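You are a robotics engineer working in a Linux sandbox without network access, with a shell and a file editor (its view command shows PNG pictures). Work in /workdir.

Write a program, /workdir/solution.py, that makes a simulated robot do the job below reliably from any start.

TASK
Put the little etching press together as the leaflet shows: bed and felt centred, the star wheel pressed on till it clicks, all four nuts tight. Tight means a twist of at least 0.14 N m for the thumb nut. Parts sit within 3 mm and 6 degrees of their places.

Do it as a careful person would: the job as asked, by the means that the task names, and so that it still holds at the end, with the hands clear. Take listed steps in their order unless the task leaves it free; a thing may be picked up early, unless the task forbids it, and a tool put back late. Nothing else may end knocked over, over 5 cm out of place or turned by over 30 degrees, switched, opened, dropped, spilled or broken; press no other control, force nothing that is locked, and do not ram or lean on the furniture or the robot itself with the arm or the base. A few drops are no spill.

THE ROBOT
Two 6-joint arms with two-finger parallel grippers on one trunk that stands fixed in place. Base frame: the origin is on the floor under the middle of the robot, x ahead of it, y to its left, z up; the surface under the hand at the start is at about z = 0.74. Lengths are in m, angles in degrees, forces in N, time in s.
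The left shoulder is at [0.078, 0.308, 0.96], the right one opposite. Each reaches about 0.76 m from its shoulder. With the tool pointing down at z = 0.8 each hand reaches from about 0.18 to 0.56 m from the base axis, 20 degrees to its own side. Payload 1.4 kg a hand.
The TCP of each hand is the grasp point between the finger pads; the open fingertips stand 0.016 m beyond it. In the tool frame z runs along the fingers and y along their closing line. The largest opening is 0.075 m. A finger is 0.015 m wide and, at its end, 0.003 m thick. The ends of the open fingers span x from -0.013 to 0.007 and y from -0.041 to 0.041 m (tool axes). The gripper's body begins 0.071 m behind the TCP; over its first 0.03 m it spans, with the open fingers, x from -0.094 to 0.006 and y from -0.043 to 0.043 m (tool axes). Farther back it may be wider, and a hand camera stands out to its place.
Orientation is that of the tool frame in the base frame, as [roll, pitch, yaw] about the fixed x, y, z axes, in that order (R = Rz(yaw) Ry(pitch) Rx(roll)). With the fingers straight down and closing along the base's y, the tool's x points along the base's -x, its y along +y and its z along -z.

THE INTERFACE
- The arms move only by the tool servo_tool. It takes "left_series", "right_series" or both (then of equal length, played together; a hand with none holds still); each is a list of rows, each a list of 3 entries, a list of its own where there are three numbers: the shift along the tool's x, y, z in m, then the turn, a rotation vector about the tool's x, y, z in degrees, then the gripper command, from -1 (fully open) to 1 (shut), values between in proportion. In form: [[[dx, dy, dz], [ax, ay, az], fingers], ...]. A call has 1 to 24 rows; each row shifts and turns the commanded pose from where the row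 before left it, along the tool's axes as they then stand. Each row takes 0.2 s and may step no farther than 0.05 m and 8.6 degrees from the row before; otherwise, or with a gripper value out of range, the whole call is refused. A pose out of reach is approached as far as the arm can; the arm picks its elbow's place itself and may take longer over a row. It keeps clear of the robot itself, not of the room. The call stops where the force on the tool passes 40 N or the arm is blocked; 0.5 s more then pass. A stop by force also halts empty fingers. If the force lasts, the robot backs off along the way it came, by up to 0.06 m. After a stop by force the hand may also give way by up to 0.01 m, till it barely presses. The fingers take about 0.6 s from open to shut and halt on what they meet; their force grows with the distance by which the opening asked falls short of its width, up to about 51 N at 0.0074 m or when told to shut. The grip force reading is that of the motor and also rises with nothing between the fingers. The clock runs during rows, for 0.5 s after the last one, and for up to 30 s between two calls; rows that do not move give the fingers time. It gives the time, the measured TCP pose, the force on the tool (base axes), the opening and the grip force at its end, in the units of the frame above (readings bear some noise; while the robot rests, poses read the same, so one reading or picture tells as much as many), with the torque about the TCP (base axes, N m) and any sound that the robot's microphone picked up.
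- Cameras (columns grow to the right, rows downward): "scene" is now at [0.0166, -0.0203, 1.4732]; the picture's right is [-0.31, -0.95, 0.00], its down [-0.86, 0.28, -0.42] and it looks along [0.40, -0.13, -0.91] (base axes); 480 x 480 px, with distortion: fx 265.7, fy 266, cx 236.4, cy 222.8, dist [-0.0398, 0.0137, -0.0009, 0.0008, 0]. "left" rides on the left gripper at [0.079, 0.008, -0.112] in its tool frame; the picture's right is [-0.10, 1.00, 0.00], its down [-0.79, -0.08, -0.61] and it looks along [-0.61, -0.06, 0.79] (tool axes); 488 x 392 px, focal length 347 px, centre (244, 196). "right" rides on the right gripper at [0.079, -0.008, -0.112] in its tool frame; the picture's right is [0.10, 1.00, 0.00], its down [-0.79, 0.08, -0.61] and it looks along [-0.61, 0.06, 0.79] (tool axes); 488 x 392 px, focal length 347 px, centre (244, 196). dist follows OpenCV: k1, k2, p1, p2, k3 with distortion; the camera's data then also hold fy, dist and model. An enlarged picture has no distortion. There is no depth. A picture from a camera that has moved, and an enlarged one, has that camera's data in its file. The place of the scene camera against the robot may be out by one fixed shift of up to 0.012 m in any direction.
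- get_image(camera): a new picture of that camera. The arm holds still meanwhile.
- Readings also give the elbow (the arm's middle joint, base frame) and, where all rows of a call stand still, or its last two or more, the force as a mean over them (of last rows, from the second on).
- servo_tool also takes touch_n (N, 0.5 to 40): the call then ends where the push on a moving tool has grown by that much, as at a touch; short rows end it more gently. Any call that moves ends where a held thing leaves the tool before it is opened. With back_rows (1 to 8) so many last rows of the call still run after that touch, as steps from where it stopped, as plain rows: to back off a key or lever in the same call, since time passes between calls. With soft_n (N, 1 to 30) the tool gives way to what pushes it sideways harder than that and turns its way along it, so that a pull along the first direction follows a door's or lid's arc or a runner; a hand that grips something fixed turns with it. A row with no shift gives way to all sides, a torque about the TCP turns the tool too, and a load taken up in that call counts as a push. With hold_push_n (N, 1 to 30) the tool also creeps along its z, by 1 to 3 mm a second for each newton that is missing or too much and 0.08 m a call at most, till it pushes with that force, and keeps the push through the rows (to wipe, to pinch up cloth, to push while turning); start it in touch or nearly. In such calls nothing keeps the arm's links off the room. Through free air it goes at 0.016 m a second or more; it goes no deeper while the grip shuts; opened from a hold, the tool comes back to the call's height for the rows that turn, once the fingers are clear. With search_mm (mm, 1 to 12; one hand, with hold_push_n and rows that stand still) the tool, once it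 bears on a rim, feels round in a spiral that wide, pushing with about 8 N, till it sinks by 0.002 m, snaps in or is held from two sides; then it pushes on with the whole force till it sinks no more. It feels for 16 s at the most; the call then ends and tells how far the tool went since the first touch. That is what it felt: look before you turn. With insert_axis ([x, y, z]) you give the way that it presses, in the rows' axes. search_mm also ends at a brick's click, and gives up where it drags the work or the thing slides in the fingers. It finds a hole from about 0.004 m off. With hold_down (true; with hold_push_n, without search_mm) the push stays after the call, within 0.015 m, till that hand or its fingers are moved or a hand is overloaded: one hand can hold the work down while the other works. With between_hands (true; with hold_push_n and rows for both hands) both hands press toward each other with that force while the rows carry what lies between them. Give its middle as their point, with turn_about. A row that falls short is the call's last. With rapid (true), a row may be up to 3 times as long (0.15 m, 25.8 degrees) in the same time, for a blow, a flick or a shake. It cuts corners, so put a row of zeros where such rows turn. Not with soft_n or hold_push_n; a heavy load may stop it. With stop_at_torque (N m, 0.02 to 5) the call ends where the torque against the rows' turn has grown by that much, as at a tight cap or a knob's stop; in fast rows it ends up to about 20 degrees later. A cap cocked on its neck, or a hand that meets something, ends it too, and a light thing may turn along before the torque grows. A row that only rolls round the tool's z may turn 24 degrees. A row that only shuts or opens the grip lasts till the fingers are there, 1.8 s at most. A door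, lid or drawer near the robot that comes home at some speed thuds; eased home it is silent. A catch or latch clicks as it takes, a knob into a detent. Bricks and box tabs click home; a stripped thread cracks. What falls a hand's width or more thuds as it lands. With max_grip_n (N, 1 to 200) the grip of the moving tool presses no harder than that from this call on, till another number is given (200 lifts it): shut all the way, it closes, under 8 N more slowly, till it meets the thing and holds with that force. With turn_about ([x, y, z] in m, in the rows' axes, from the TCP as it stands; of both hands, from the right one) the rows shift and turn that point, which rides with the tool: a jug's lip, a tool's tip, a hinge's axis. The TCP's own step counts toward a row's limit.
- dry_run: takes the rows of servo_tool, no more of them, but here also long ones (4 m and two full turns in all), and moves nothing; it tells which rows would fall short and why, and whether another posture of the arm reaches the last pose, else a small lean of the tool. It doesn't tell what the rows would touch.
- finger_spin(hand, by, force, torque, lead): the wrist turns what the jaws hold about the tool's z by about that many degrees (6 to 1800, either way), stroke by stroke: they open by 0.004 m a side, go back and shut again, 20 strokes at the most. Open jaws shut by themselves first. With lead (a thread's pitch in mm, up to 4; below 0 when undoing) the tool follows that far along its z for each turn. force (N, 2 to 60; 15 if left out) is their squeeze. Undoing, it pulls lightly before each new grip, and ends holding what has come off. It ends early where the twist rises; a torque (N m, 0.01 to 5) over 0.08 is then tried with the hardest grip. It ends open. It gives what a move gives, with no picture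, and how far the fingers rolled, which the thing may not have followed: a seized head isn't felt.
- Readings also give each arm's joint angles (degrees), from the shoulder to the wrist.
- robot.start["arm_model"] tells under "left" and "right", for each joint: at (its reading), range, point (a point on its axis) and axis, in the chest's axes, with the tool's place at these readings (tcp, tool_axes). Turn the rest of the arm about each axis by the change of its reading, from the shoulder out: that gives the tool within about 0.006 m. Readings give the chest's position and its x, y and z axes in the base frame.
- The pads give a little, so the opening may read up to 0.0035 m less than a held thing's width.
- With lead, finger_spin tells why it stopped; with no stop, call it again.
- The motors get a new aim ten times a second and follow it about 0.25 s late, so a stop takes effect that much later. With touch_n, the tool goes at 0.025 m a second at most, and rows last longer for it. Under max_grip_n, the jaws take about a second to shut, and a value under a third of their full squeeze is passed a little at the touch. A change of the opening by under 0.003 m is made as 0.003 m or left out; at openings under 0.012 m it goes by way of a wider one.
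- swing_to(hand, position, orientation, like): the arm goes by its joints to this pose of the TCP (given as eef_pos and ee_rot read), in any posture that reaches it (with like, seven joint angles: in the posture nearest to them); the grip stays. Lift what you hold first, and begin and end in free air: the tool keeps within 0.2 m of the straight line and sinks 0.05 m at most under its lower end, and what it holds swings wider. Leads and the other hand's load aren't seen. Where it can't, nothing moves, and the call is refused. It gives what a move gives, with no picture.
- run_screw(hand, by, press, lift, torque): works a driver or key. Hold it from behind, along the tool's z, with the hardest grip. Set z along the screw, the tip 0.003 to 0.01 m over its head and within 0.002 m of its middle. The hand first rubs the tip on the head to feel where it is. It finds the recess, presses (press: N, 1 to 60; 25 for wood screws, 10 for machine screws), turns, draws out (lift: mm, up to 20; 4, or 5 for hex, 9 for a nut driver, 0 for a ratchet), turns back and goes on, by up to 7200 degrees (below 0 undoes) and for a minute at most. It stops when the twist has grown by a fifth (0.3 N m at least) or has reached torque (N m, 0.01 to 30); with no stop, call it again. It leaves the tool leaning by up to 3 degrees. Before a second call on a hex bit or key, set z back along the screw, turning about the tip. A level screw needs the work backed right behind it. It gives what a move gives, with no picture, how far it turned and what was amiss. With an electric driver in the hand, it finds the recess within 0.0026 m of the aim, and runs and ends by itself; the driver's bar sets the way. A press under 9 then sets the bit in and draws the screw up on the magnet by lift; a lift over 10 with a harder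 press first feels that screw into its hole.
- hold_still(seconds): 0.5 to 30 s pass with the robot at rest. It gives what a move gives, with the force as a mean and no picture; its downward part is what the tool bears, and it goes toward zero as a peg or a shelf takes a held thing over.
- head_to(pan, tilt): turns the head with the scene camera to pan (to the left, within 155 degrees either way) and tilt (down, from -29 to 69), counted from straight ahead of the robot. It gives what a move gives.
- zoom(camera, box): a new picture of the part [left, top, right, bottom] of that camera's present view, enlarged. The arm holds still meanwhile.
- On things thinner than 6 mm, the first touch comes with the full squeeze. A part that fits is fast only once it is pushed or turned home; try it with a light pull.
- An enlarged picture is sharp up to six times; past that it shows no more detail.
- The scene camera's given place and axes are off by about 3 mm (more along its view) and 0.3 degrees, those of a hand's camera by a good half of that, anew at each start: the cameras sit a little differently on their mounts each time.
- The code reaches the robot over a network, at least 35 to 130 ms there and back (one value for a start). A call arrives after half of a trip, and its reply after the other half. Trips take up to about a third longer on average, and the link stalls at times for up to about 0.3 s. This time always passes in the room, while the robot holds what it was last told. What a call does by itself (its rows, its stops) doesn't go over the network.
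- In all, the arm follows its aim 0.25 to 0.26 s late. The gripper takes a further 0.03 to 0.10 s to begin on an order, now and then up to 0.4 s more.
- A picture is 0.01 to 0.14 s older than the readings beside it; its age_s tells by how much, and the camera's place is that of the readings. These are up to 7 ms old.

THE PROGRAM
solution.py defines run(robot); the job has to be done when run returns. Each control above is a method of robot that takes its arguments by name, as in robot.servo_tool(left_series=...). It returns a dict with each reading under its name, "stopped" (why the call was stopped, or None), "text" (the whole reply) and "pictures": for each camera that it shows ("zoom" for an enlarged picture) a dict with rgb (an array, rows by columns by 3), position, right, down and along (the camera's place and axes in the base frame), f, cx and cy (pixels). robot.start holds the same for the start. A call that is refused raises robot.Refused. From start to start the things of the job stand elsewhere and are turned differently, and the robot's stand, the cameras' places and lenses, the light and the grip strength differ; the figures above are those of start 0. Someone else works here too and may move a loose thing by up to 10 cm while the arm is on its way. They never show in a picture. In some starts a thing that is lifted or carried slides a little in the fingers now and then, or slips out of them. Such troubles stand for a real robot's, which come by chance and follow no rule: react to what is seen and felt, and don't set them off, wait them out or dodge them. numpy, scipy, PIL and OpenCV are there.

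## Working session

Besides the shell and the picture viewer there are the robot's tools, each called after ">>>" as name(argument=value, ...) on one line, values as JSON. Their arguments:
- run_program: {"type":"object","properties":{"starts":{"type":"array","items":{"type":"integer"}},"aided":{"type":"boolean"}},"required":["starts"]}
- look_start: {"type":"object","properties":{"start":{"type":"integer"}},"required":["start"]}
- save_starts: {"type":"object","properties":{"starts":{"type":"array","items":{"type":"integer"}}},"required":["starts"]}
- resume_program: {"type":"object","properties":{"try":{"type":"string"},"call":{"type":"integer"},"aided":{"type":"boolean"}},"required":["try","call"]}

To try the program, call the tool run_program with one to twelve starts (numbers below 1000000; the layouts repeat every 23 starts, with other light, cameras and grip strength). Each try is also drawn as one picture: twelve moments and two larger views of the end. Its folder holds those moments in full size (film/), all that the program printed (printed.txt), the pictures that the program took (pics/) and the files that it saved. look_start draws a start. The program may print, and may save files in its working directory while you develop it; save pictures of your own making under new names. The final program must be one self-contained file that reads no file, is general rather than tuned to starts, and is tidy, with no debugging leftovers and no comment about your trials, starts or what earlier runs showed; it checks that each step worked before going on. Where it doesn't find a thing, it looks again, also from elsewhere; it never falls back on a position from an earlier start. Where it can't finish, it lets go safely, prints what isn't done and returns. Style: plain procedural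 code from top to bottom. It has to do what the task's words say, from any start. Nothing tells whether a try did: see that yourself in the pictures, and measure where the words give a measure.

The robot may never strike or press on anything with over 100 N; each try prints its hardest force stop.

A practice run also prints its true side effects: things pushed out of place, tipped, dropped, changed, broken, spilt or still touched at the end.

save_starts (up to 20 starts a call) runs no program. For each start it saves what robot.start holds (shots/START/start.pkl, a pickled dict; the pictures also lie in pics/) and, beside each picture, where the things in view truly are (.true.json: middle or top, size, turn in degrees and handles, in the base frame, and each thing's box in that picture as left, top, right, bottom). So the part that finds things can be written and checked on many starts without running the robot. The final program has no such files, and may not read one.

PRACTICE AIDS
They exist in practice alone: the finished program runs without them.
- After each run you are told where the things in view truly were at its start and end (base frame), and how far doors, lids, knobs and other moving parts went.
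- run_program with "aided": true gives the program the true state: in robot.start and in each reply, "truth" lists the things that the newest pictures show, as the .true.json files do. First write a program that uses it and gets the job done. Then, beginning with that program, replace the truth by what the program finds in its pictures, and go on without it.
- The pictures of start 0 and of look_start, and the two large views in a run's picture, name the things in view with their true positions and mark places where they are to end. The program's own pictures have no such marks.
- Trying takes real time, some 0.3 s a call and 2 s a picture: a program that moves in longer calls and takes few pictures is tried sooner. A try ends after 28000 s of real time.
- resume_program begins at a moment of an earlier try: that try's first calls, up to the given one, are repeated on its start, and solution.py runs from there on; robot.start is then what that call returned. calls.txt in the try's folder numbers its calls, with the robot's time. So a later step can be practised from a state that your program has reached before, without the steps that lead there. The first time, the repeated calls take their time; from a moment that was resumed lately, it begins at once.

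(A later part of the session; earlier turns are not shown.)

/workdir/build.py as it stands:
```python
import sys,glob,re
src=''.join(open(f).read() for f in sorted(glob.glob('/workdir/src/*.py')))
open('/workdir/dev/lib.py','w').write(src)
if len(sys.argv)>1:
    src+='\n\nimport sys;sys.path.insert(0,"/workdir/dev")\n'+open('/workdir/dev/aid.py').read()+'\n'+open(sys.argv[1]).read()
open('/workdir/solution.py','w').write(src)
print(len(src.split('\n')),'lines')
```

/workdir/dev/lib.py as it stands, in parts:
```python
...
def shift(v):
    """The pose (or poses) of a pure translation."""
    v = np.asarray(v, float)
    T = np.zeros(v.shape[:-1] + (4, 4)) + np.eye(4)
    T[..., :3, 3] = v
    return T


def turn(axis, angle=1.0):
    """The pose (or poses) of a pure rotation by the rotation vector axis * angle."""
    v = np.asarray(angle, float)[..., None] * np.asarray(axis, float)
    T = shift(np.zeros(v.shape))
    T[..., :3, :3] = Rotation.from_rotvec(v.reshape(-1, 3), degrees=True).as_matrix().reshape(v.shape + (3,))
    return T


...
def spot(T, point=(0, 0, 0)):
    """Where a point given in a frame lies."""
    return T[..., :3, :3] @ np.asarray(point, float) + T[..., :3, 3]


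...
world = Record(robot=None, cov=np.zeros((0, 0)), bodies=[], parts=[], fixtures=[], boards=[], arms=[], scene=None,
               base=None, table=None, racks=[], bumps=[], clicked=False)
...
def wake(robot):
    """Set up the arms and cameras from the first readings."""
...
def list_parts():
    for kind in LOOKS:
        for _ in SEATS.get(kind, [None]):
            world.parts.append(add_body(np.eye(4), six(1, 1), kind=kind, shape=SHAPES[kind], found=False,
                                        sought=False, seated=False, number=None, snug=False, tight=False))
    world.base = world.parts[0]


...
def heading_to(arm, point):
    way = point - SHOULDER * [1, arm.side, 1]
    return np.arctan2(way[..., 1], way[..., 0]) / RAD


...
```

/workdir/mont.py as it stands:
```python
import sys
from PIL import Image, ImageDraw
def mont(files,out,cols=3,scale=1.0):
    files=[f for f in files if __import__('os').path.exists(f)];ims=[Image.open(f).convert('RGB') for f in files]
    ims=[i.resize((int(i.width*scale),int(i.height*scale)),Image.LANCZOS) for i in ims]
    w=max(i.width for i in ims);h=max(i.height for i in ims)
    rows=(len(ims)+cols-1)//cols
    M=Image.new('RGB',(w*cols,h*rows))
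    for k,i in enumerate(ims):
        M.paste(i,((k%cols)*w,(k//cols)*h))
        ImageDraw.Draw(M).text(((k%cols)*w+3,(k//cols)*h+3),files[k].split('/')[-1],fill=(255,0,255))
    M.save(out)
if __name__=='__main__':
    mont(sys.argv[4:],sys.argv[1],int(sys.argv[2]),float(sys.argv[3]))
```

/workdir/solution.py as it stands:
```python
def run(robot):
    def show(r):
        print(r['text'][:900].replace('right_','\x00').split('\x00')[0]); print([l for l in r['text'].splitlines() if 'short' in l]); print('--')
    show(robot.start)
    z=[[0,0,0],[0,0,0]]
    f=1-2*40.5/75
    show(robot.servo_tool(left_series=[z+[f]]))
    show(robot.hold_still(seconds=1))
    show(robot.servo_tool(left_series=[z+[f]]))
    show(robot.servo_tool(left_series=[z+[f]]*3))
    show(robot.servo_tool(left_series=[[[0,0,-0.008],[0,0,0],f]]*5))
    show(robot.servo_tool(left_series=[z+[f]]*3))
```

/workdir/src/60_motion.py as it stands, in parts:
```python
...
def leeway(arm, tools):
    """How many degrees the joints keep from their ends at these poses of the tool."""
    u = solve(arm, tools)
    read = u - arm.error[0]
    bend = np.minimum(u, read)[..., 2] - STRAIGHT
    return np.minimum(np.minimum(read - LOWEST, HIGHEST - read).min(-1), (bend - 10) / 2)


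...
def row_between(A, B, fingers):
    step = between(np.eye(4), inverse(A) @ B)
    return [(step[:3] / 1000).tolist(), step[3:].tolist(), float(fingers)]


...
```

```bash
cd /workdir; grep -E "^\[(81[5-9]|82[0-9]|83[0-9]) " runs/034_start0/printed.txt | grep -vE "see \w+ (base|cheek|bridge|drive)|checkpoint" | cut -c1-250; echo; grep -E "^\[(8[0-9][0-9]) " runs/034_start2/printed.txt | grep -vE "see |checkpoint|arrive" | cut -c1-220 | sed -n 1,50p
```

```text
[815 t1454]    slide left miss [-1.2  1.3 -2.6  0.4  0.5 -0.1] F [-1.9  3.9 -1.8]
[816 t1454]    see left nut True 0.80 n154 s0.4 [-0.5  0.3  0.5 -0.1  0.   0. ] 
[817 t1454]    see scene nut False 0.79 n22 s0.7 [-6.3  1.5 10.5  0.1 -0.  -0. ] 
[817 t1454] measure True nut miss [ -0.6  -0.2 -12.7   0.5   0.6   0. ] in hand [   2.   -1.   17.  100. -130.  -18.] 
[818 t1456]    slide left miss [-0.8  0.9 -2.1  0.4  0.6 -1.1] F [-3.3  5.8 -2.3]
[819 t1456]    see left nut True 0.79 n154 s0.3 [-0.4  0.3  0.4 -0.   0.   0. ] 
[820 t1456]    see scene nut False 0.82 n24 s0.9 [-8.3  1.9 13.9  0.1 -0.1  0. ] 
[820 t1456] measure True nut miss [ -1.1  -0.5 -11.4   0.3   0.6   0. ] in hand [   2.   -1.   17.  100. -130.  -18.] 
[820 t1456] lower True drop 9.0 miss [ -1.1  -0.5 -11.4   0.3   0.6   0. ] 
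[823 t1464]   TEXT servo_tool left hand out of reach, approached as far as the arm can: row 4 (row 4: joint 4 at its end (1 is at the shoulder); short by 0.017 m and 0.0 degrees)
[823 t1464]    slide left miss [  6.2 -13.7  -9.1   0.8   2.    1.7] F [ 0.8 -2.7 -0.7]
[824 t1464]    see left nut True 0.76 n186 s5.2 [ -1.1 -16.4  -3.5   0.9   0.6  -2.3] 
[825 t1464]    see scene nut False 0.33 n69 s1.4 [-10.7   3.6  20.4   0.3   0.3  -0.4] 
[825 t1464] measure True nut miss [-2.  12.2  0.8 -0.7 -0.6  0. ] in hand  
[827 t1469]    see left nut True 0.83 n163 s4.3 [-4.6 13.  -0.3 -0.5 -0.9  5.7] 
[827 t1469] measure True nut miss [-1.1  2.9  5.4 -0.1  0.2  0. ] in hand  
[829 t1480] TROUBLE the nut does not sit right ['advance', 'advance', 'g', 'release']
[833 t1488]    see right nut True 0.76 n214 s1.5 [-2.5  3.   2.8 -0.2  0.3  1. ] 
[834 t1489]    slide right miss [-1.9 -1.3  1.1 -0.2  0.2  0.3] F [-2.6 -2.2 -1. ]
[835 t1492] arrive [-1.2  0.2  1.3  0.  -0.2  0.5] 
[836 t1492]    see right nut True 0.76 n199 s1.2 [-0.5  0.2  1.5  0.2 -0.1  0. ] 
[837 t1494] arrive [-0.2 -1.   0.3 -0.1 -0.1  0.3] 
[838 t1496] arrive [ 0.7  0.1  0.2 -0.1 -0.   0.2] 
[839 t1498]    slide right miss [-1.7 -0.2  0.2 -0.2  0.1  0.2] F [0.2 0.3 2.1]

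[801 t1394] measure True nut miss [-0.2 -0.1 -0.2 -0.2 -0.1  0. ] in hand  
[801 t1394] release 0 [('nut', array([-0.2, -0.1, -7.6, -0.2, -0.2,  0. ]))] 
[806 t1405]    slide left miss [ 1.3 -0.7  1.3 -0.2 -0.  -0.4] F [-3.2 -1.8  0.7]
[810 t1411]    slide left miss [-0.3  0.5  1.5 -0.4 -0.1 -0. ] F [0.9 0.5 0.2]
[811 t1413] grip nut left True cost 7.9 open 22.7 hold [ -1.  -5.  15. -99. 129.  18.] lean 20 
[812 t1415]    slide left miss [ 1.8  0.8  4.2  0.1 -0.4 -0. ] F [ 0.6  0.3 -2.8]
[816 t1423] measure True nut miss [  1.1  -1.6 -20.1  -1.6  -0.5   0. ] in hand [   0.   -0.   13.  100. -129.  -17.] 
[819 t1425] measure True nut miss [ -3.    2.4 -18.5   0.3   0.5   0. ] in hand [   0.   -0.   13.  100. -130.  -17.] 
[822 t1428] measure True nut miss [ 0.3 -0.4 -9.6 -0.1 -0.5  0. ] in hand [   0.   -0.   12.  100. -130.  -17.] 
[822 t1428] line_up miss [ 0.3 -0.4 -9.6 -0.1 -0.5  0. ] 
[823 t1430]    slide left miss [ 0.4 -0.1 -0.8 -0.  -0.1 -0.2] F [ 1.2 -0.3 -1.2]
[825 t1430] measure True nut miss [ 0.2 -0.6 -9.8 -0.1 -0.1  0. ] in hand [   0.   -0.   12.   99. -129.  -17.] 
[825 t1430] lower True drop 9.0 miss [ 0.2 -0.6 -9.8 -0.1 -0.1  0. ] 
[828 t1437]    slide left miss [ -3.7   1.4 -11.3   1.8   3.3   0. ] F [ 4.1 -1.6 -0.7]
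[830 t1437] measure True nut miss [-0.4 -0.1  1.2 -0.2 -0.   0. ] in hand  
[830 t1437] release 1 [('nut', array([-0.2, -0.2, -7.6, -0.2, -0.1,  0. ]))] 
[831 t1440]   TEXT servo_tool left hand out of reach, approached as far as the arm can: row 1 (row 1: the arm can't take that pose from this posture; short by 0.0 m and 3.0 degrees)
[834 t1446] grip nut left False cost 11.7 open 40.7 hold [  2.   2.  16. 162.  67. -14.] lean 18 
[839 t1452] register nut q0.79 [373. 246. 751.  35. -39. -71.] 
[844 t1463]    slide left miss [-0.1 -1.8 -0.4 -0.6  0.3 -0.3] F [-1.  -0.1  2.4]
[848 t1469]    slide left miss [-0.5  0.1 -0.8  0.  -0.1 -0. ] F [-0.6  1.   3.2]
[849 t1471] grip nut left True cost 14.2 open 22.5 hold [  -0.   -1.   16. -110.  143.    0.] lean 49 
[850 t1473]    slide left miss [-1.7  0.7 -1.3  0.3  0.8  0.1] F [ 0.4  0.7 -3.2]
[854 t1481] measure True nut miss [ -5.   -3.3 -28.7   0.3   0.5   0. ] in hand [   1.   -0.   14.  110. -142.   -1.] 
[857 t1483] measure True nut miss [  3.5   0.4 -15.7   0.2  -0.1   0. ] in hand [   1.   -0.   14.  110. -141.   -1.] 
[860 t1487] measure True nut miss [-2.5  0.9 -9.4  0.   0.   0. ] in hand [   1.   -0.   15.  110. -141.   -1.] 
[863 t1495] line_up miss [  0.2  -0.6 -11.7  -0.1   0.1   0. ] 
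[864 t1496]    slide left miss [-0.   0.3 -0.2 -0.   0.1  0.1] F [ 3.2 -1.7 -0.3]
[866 t1496] measure True nut miss [-0.2  0.3 -8.2  0.3  0.1  0. ] in hand [   1.   -0.   15.  110. -141.   -2.] 
[866 t1496] lower True drop 9.0 miss [-0.2  0.3 -8.2  0.3  0.1  0. ] 
[870 t1506]    slide left miss [-2.5  2.7 -2.8  0.6  0.6  0.1] F [-3.8  4.2 -2.2]
[872 t1506] measure True nut miss [-0.8 -1.7  1.3  0.2 -0.4  0. ] in hand  
[872 t1506] release 2 [('nut', array([-0.8, -1.7, -6.8,  0.2, -0.4,  0. ]))] 
[872 t1506] set_aside False nut 
[872 t1506] TROUBLE no way to take the nut ['advance', 'advance', 'fetch', 'get_at']
[876 t1519] register nut q0.59 [ 814. -611.  750.   34.   12.   -2.] 
[876 t1519] set_aside False nut cpu4
[876 t1519] TROUBLE no way to take the nut ['advance', 'advance', 'fetch', 'get_at']
[878 t1519] register nut q0.59 [ 814. -611.  750.   36.   -6.   58.] 
[878 t1519] set_aside False nut 
[878 t1519] TROUBLE no way to take the nut ['advance', 'advance', 'fetch', 'get_at']
[880 t1519] register nut q0.60 [ 814. -610.  750.   35.   -3.   49.] 
[880 t1519] set_aside False nut 
[880 t1519] TROUBLE no way to take the nut ['advance', 'advance', 'fetch', 'get_at']
[882 t1519] register nut q0.62 [ 815. -610.  750.   34.   -2.   49.] 
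[882 t1519] set_aside False nut cpu3
[882 t1519] TROUBLE no way to take the nut ['advance', 'advance', 'fetch', 'get_at']
[882 t1519] END [('cheek', [-0.7, -0.2, 0.1]), ('cheek', [-0.6, 0.8, -0.1]), ('bed', [0.6, 0.0, 0.7]), ('bridge', [-0.6, 0.3, 0.6]), ('bridge', [0.0, -0.5, -1.1]), ('felt', [1.1, 0.2, 0.9]), ('guide', [1.1, -0.7, -1.9]),
[882 t1519] cpu 285 rss 590
```

```bash
cd /workdir; grep -E "^\[(7[0-9][0-9]) " runs/034_start2/printed.txt | grep -vE "see \w+ (base|cheek|bridge|drive)|checkpoint|arrive" | cut -c1-150 | sed -n '/grip nut/,$p' | head -42; cd runs/034_start2;  ls v_07[2-7]*nut* | tr '\n' ' '
```

```text
[728 t1305] grip nut left True cost 5.3 open 22.5 hold [  3.   1.  16. 177.  23. -15.] lean 9 
[729 t1307]    slide left miss [-1.7 -0.5  4.9  0.1 -0.1 -0.1] F [ 4.4  2.7 -1.8]
[730 t1307]    see left nut True 0.78 n143 s1.0 [-0.8 -0.1  1.2  0.3  0.8  0.3] 
[733 t1314]    see left nut True 0.83 n125 s0.3 [-0.2  0.   0.3  0.1 -0.   0.1] 
[733 t1314] measure True nut miss [  0.5  -0.9 -25.4  -0.6   0.    0. ] in hand [  -0.   -1.   15. -176.  -23.   16.] 
[735 t1317]    see left nut True 0.81 n132 s0.3 [-0.4  0.   0.4  0.   0.  -0.1] 
[736 t1317]    see scene nut False 0.82 n23 s0.4 [-2.3 -0.4  3.4 -0.1 -0.  -0. ] 
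[736 t1317] measure True nut miss [ -2.4  -0.1 -15.4   0.1   0.    0. ] in hand [  -0.   -1.   15. -176.  -23.   16.] 
[738 t1320]    see left nut True 0.83 n134 s0.4 [-0.4  0.   0.5 -0.   0.1  0. ] 
[739 t1320]    see scene nut False 0.81 n20 s0.3 [-0.9 -0.3  1.5  0.  -0.1 -0. ] 
[739 t1320] measure True nut miss [  1.1   0.  -11.8  -0.1  -0.1   0. ] in hand [  -0.   -1.   15. -176.  -23.   16.] 
[740 t1324] line_up miss [  0.7   0.1 -11.5   0.1   0.1   0. ] 
[741 t1325]    slide left miss [-1.1 -0.  -1.6 -0.3  0.4 -0. ] F [-2.4  1.7  0. ]
[742 t1325]    see left nut True 0.83 n132 s1.1 [-0.3  0.   0.2 -0.4  0.5  0. ] 
[743 t1325]    see scene nut False 0.56 n43 s5.6 [-12.7  -3.1  22.7  -0.    0.9  -0.2] 
[743 t1325] measure True nut miss [-0.4  0.2 -9.9 -0.  -0.1  0. ] in hand [   0.   -1.   15. -176.  -23.   17.] 
[743 t1325] lower True drop 9.0 miss [-0.4  0.2 -9.9 -0.  -0.1  0. ] 
[746 t1333]    slide left miss [-0.7  0.4  0.1  0.2  0.4 -0. ] F [-3.1  1.3 -1.9]
[747 t1333]    see left nut False 0.35 n202 s3.3 [-0.  -1.8 -5.8 -2.5  2.8  1. ] 
[748 t1333]    see scene nut False 0.00 n0  
[748 t1333] measure False nut miss [-0.  0.  0.  0.  0.  0.] in hand  
[750 t1338]    see left nut False 0.42 n208 s4.1 [ 3.1  4.   0.7 -4.2  0.8 -1.9] 
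[750 t1338] measure False nut miss [-0.  0.  0.  0.  0.  0.] in hand  
[752 t1346] TROUBLE the nut does not sit right ['advance', 'advance', 'g', 'release']
[756 t1346]    see scene nut True 0.80 n69 s1.4 [ 22.4  16.6 -48.9  -0.2  -0.2  -0.1] 
[771 t1346]    see scene nut True 0.84 n73 s0.7 [-1.5 -3.1  4.2 -0.2 -0.1  0.1] 
[771 t1346]    see scene nut True 0.83 n71 s0.4 [-2.7 -2.1  5.4 -0.   0.1  0.4] 
[771 t1346]    see scene nut True 0.80 n68 s1.3 [ 22.   16.3 -48.1  -0.1  -0.1  -0.1] 
[771 t1346] register nut q0.58 [ 816. -606.  751.   49.   -4.   19.] 
[774 t1357]    see left nut True 0.77 n206 s0.5 [-0.   0.3  0.2  0.4  0.2  0.8] 
[775 t1358]    slide left miss [-3.   1.   0.1  0.4  0.7  0.2] F [-2.3 -1.   1.4]
[777 t1360]    see left nut True 0.77 n215 s1.6 [-0.5 -0.9  0.1 -0.1  0.  -0.3] 
[780 t1366]    slide left miss [ 0.2 -0.9  1.5 -0.3 -0.3 -0.2] F [0.3 0.8 1.3]
[781 t1368] grip nut left True cost 5.4 open 22.5 hold [ -2.  -2.  16. -65. 158.   6.] lean 10 
[782 t1370]    slide left miss [-0.2  0.1  2.3  0.   0.1  0. ] F [ 0.   0.8 -2.3]
[783 t1370]    see left nut True 0.76 n142 s0.8 [ 0.1 -0.9  0.6 -0.7 -1.   0.1] 
[785 t1374]    see left nut True 0.84 n126 s0.2 [-0.   0.   0.1  0.1 -0.   0. ] 
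[785 t1374] measure True nut miss [ -0.1  -1.2 -25.   -0.7   0.4   0. ] in hand [   1.   -1.   14.   65. -158.   -7.] 
[787 t1377]    see left nut True 0.83 n131 s0.2 [-0.2  0.   0.2 -0.   0.  -0. ] 
[788 t1377]    see scene nut False 0.80 n17 s1.0 [-3.  -0.7  5.1  0.   0.1 -0. ] 
[788 t1377] measure True nut miss [  0.2   0.2 -16.1  -0.1  -0.2   0. ] in hand [   1.   -1.   14.   65. -158.   -8.] 
[790 t1380]    see left nut True 0.83 n134 s0.3 [-0.2  0.   0.3 -0.1  0.  -0.1] 
v_0722_left_nut.jpg v_0725_left_nut.jpg v_0730_left_nut.jpg v_0733_left_nut.jpg v_0735_left_nut.jpg v_0736_scene_nut.jpg v_0738_left_nut.jpg v_0739_scene_nut.jpg v_0742_left_nut.jpg v_0743_scene_nut.jpg v_0747_left_nut.jpg v_0748_scene_nut.jpg v_0750_left_nut.jpg v_0774_left_nut.jpg v_0777_left_nut.jpg 
```

```bash
cd /workdir/runs/034_start2; python3 ../../mont.py /tmp/m.png 3 1.0 v_0738_left_nut.jpg v_0742_left_nut.jpg v_0743_scene_nut.jpg v_0747_left_nut.jpg v_0750_left_nut.jpg v_0790*; cat /workdir/src/20*.py | sed -n 1,112p
```

```text
# ---------------------------------------------------------------- the parts

TABLE = 740.0
BOARD = 9.0
SLEEPER = 8.0
FEET = 4.0
ROD_TOP = 151.0
SIGNS = (1, -1)
RODS = [(28 * sx, 38 * sy) for sx in SIGNS for sy in SIGNS]


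def base_pieces():
    """Origin under the middle of the plate, which stands on feet; the red mark is on the side of -y."""
    pieces = [box(-104.5, 104.5, -50.2, 50.2, 0, 12), box(-30, 30, -52, -50.2, 2.5, 10.5)]
    pieces += [dict(corners=box(-98, 98, -46, 46, -FEET, 0)['corners'])]
    pieces += [rod([x, y, 12], [x, y, ROD_TOP - 0.5], 2.73) for x, y in RODS]
    for x, y in itertools.product((78, -78), (35, -35)):
        pieces.append(box(x - 8.5, x + 8.5, y - 4.9, y + 4.9, 12, 58.5))
        for s in SIGNS:
            prong = [(x + s * 3.5, 58.5), (x + s * 8.5, 58.5), (x + s * 8.5, 68), (x + s * 5.5, 68), (x + s * 3.5, 65)]
            pieces.append(prism(prong, y - 4.9, y + 4.9, axis=1))
    return pieces


def cheek_pieces():
    pieces = [box(-6.5, 6.5, -8, 8, 0, 35)]
    for s in SIGNS:
        column = [(s * 6.5, 0), (s * 39, 0), (s * 39, 112), (s * 8.5, 112), (s * 6.5, 109)]
        pieces += [prism(column, -8, 8, axis=1), ring([s * 28, 0, 112], Z, 3.4), ring([s * 28, 0, 0], Z, 3.4)]
    return pieces


def roller_pieces(*lengths):
    return [rod([0, a, 0], [0, b, 0], radius) for a, b, radius in lengths]


def wheel_pieces():
    """Origin at the mouth of the hub's hole."""
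    pieces = [rod([0, 0, 0], [0, 0, 32], 11)]
    for d in (X, Y, -X, -Y):
        pieces += [rod(10.7 * d + 16 * Z, 41 * d + 16 * Z, 3), ball(46 * d + 16 * Z, 6)]
    return pieces


def block_pieces():
    return [box(-6, 6, -8, 8, -14, 14), box(-10, 10, 8.7, 11.5, -4, 14), box(-10, 10, -11.5, -8.7, -4, 14)]


def bridge_pieces():
    return [box(-39, 39, -8, 8, -5, 5)] + [ring([x, 0, z], Z, 3.4) for x in (28, -28) for z in (5, -5)]


def nut_pieces():
    """A twelve-sided head over a round collar."""
    corners = [(12 * np.cos(a), 12 * np.sin(a)) for a in np.arange(12) * 30 * RAD]
    head = prism(corners, -3, 7)
    head.update(lines=head['lines'][:24], rods=[(-3 * Z, 7 * Z, 11.85)])
    return [head, rod(-7 * Z, -3 * Z, 7), ring([0, 0, 7], Z, 3.1), ring([0, 0, -7], Z, 3.1)]


SHAPES = dict(
    base=make_shape(base_pieces(), 2),
    cheek=make_shape(cheek_pieces(), 1.5),
    guide=make_shape(roller_pieces((-29, 29, 7), (-41, -29, 3), (29, 41, 3))),
    drive=make_shape(roller_pieces((-29, 29, 15), (-58, -29, 6), (29, 47, 6), (-70, -58, 4))),
    wheel=make_shape(wheel_pieces()),
    bed=make_shape([box(-100, 100, -28, 28, -5, 5)], 1.5),
    felt=make_shape([box(-70, 70, -27, 27, -2.5, 2.5)], 1.5),
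    top=make_shape(roller_pieces((-29, 29, 15), (-47, -29, 6), (29, 47, 6))),
    block=make_shape(block_pieces(), 0.7),
    bridge=make_shape(bridge_pieces()),
    nut=make_shape(nut_pieces(), 0.7))

SWEPT_WHEEL = make_shape([rod([0, 0, 0], [0, 0, 32], 11), rod([0, 0, 10], [0, 0, 22], 53)], 20)
PLATE = [box(-105, 105, -52, 52, -3, 70), box(-42, 42, -52, 52, 0, 156)]
FOOTPRINTS = [make_shape(PLATE, 50), make_shape(PLATE + [box(-22, 22, -82, -52, 1, 105), box(-53, 53, -90, -52, 12, 95)], 50)]

# The places of the parts in the frame of the base.
SEATS = dict(
    cheek=[shift([0, y, 12]) for y in (38, -38)],
    guide=[shift([x, 0, 62]) for x in (78, -78)],
    drive=[shift([0, 0, 54])],
    wheel=[shift([0, -57, 54]) @ turn(X, 90)],
    bed=[shift([0, 0, 74])],
    felt=[shift([0, 0, 81.5])],
    top=[shift([0, 0, 99])],
    block=[shift([0, y, 119]) for y in (38, -38)],
    bridge=[shift([0, y, 138]) for y in (38, -38)],
    nut=[shift([x, y, 150]) for x, y in RODS])

# Height of a finger along the tool's z, its extent in x there and its thickness.
FINGER = [(16, -5, 7, 3), (6, -14, 7.4, 5.5), (-12, -27, 8, 10.5), (-30, -42, 9, 17), (-44, -60, 9.5, 22),
          (-55, -94, 10, 30), (-68, -94, 10, 30)]
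WIDEST = 75.0
PINCH = np.array([-2, 0, 8.])


@functools.cache
def gripper_shape(opening, with_camera=True):
    """The gripper in the tool's frame, for an opening in whole mm."""
    pieces = [box(-94, 19, -50, 50, -88, -68), box(-88, -68, -15, 15, -109, -88),
              rod([-44, 0, -88], [-44, 0, -200], 31)]
    if with_camera:
        pieces += [box(-13, 80, -14, 14, -128, -108), box(72, 107, -26, 26, -141, -115)]
    for s in SIGNS:
        inner = s * opening / 2
        slices = [[(x0, inner, z), (x1, inner, z), (x1, inner + s * t, z), (x0, inner + s * t, z)]
                  for z, x0, x1, t in FINGER]
        pieces += [loft(a, b) for a, b in zip(slices, slices[1:])]
    return make_shape(pieces, 20)
```

View /tmp/m.png

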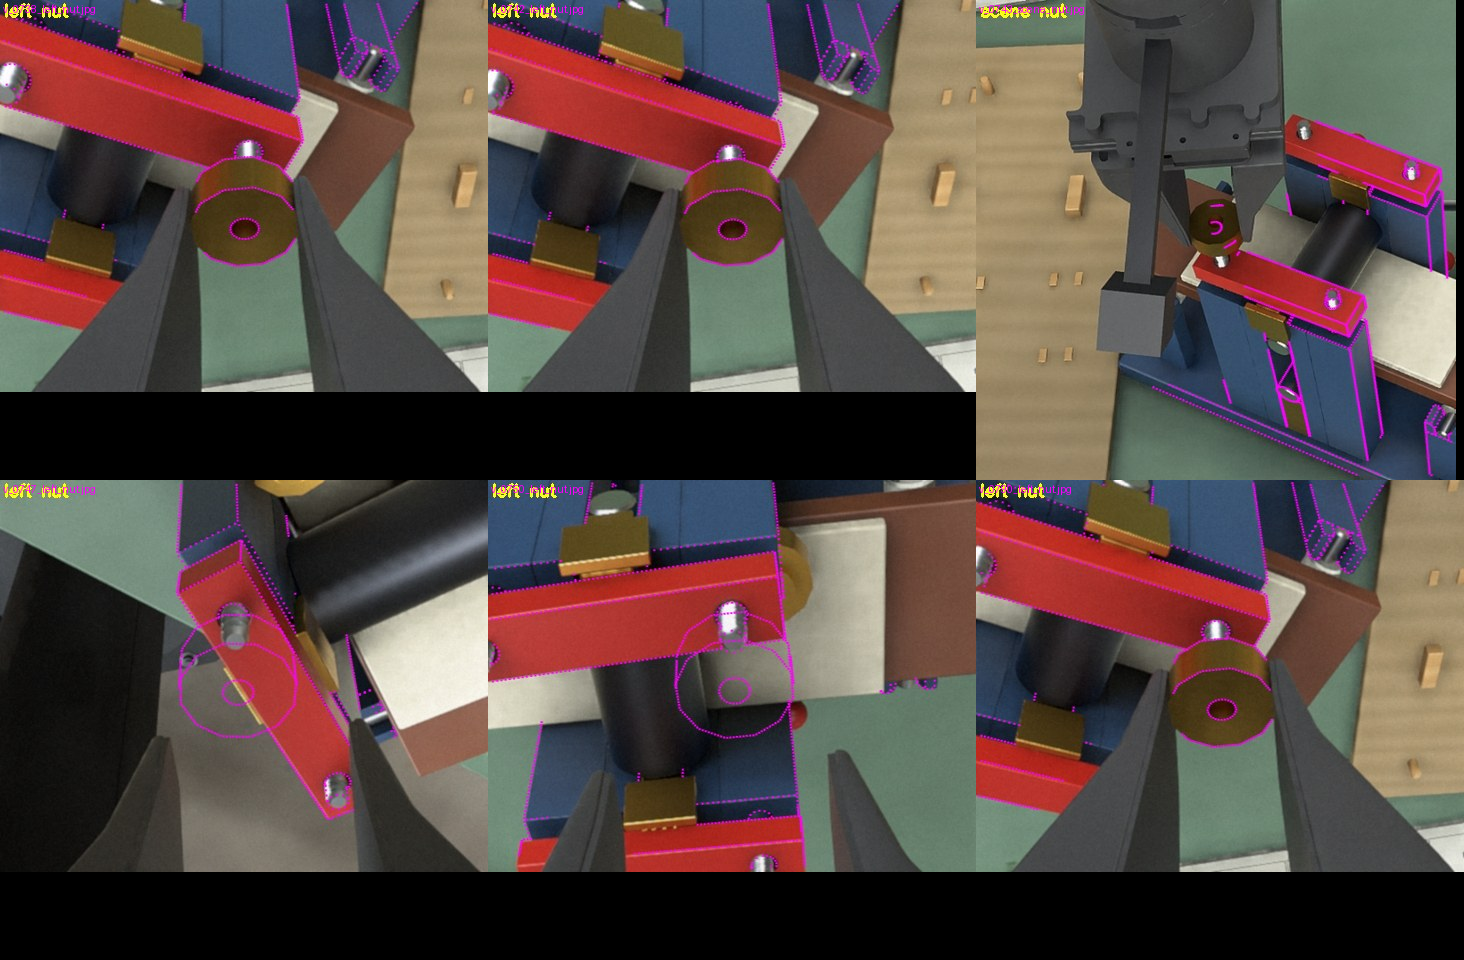

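```bash
cd /workdir; cat > dev/x_trunk.py <<'E'
def run(robot):
    import pickle
    wake(robot);list_parts()
    rng=np.random.default_rng(1);out=[]
    for k in range(420):
        arm=world.arms[k%2]
        y=rng.uniform(-120,420)*arm.side; z=rng.choice([760,798,798,830,890]); lean=rng.uniform(0,72)
        T0=shift([430,y,z])
        hd=heading_to(arm,spot(T0))+rng.uniform(-60,60)
        T0=T0@turn(Z,hd)@turn(Y,180-lean)@turn(Z,rng.uniform(-180,180))
        step=7 if lean>45 else 11
        Ts=shift(-np.arange(24)[:,None]*step*X)@T0
        if leeway(arm,Ts[:6]).min()<5: continue
        path=[arm.aim]+list(Ts)
        try: r=robot.dry_run(**{arm.name+'_series':[row_between(A,B,-1) for A,B in zip(path,path[1:])]})
        except Exception as e: print('ref',e); continue
        out.append((k%2,Ts,r['text']))
        if len(out)<4: print(r['text'][:700])
    pickle.dump(out,open('sweeps.pkl','wb'))
    print(len(out))
E
python3 build.py dev/x_trunk.py; sed -i 's/for k in range(420)/for k in range(900)/' solution.py
```

```text
3057 lines
```

>>> run_program(starts=[0])

```text
start 0: the program ran to its end; ended at 33 s after 540 calls; force stops 0; side effects: none; picture: runs/036_start0/film.png
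truly, at the start (base frame, m): press base middle [0.382, -0.159, 0.817], turned -4.0 degrees; side cheek middle [0.555, 0.17, 0.805], turned -90.0 degrees; pressure block middle [0.381, 0.218, 0.763], turned 144.0 degrees; bridge bar middle [0.475, 0.17, 0.762], turned -90.0 degrees; guide roller middle [0.4, 0.08, 0.756], turned -90.0 degrees; side cheek middle [0.555, 0.06, 0.805], turned -90.0 degrees; pressure block middle [0.295, 0.095, 0.763], turned -94.0 degrees; bridge bar middle [0.475, 0.06, 0.762], turned -90.0 degrees; guide roller middle [0.4, 0.028, 0.756], turned -90.0 degrees; long drive roller middle [0.38, -0.327, 0.764], turned -93.0 degrees; black top roller middle [0.389, -0.389, 0.764], turned -93.0 degrees; press bed middle [0.56, -0.415, 0.762], turned -93.0 degrees; press felt middle [0.476, -0.441, 0.759], turned -93.0 degrees; star wheel middle [0.321, -0.507, 0.765], turned 99.0 degrees; thumb nut middle [0.297, 0.223, 0.756], turned 25.0 degrees; thumb nut middle [0.295, 0.171, 0.756], turned -135.0 degrees
truly, at the end (base frame, m): press base middle [0.382, -0.159, 0.817], turned -4.0 degrees; side cheek middle [0.555, 0.17, 0.805], turned -90.0 degrees; pressure block middle [0.381, 0.218, 0.763], turned 144.0 degrees; bridge bar middle [0.475, 0.17, 0.762], turned -90.0 degrees; guide roller middle [0.4, 0.08, 0.756], turned -90.0 degrees; side cheek middle [0.555, 0.06, 0.805], turned -90.0 degrees; pressure block middle [0.295, 0.095, 0.763], turned -94.0 degrees; bridge bar middle [0.475, 0.06, 0.762], turned -90.0 degrees; guide roller middle [0.4, 0.028, 0.756], turned -90.0 degrees; long drive roller middle [0.38, -0.327, 0.764], turned -93.0 degrees; black top roller middle [0.389, -0.389, 0.764], turned -93.0 degrees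; press bed middle [0.56, -0.415, 0.762], turned -93.0 degrees; press felt middle [0.476, -0.441, 0.759], turned -93.0 degrees; star wheel middle [0.321, -0.507, 0.765], turned 99.0 degrees; thumb nut middle [0.297, 0.223, 0.756], turned 25.0 degrees; thumb nut middle [0.295, 0.171, 0.756], turned -135.0 degrees
every row is in reach
right hand would fall short: row 21, 22, 23, 24 (row 21: the arm would meet the robot's body; short by 0.012 m and 0.0 degrees; no clear posture reaches the last pose from here)
every row is in reach
540
```

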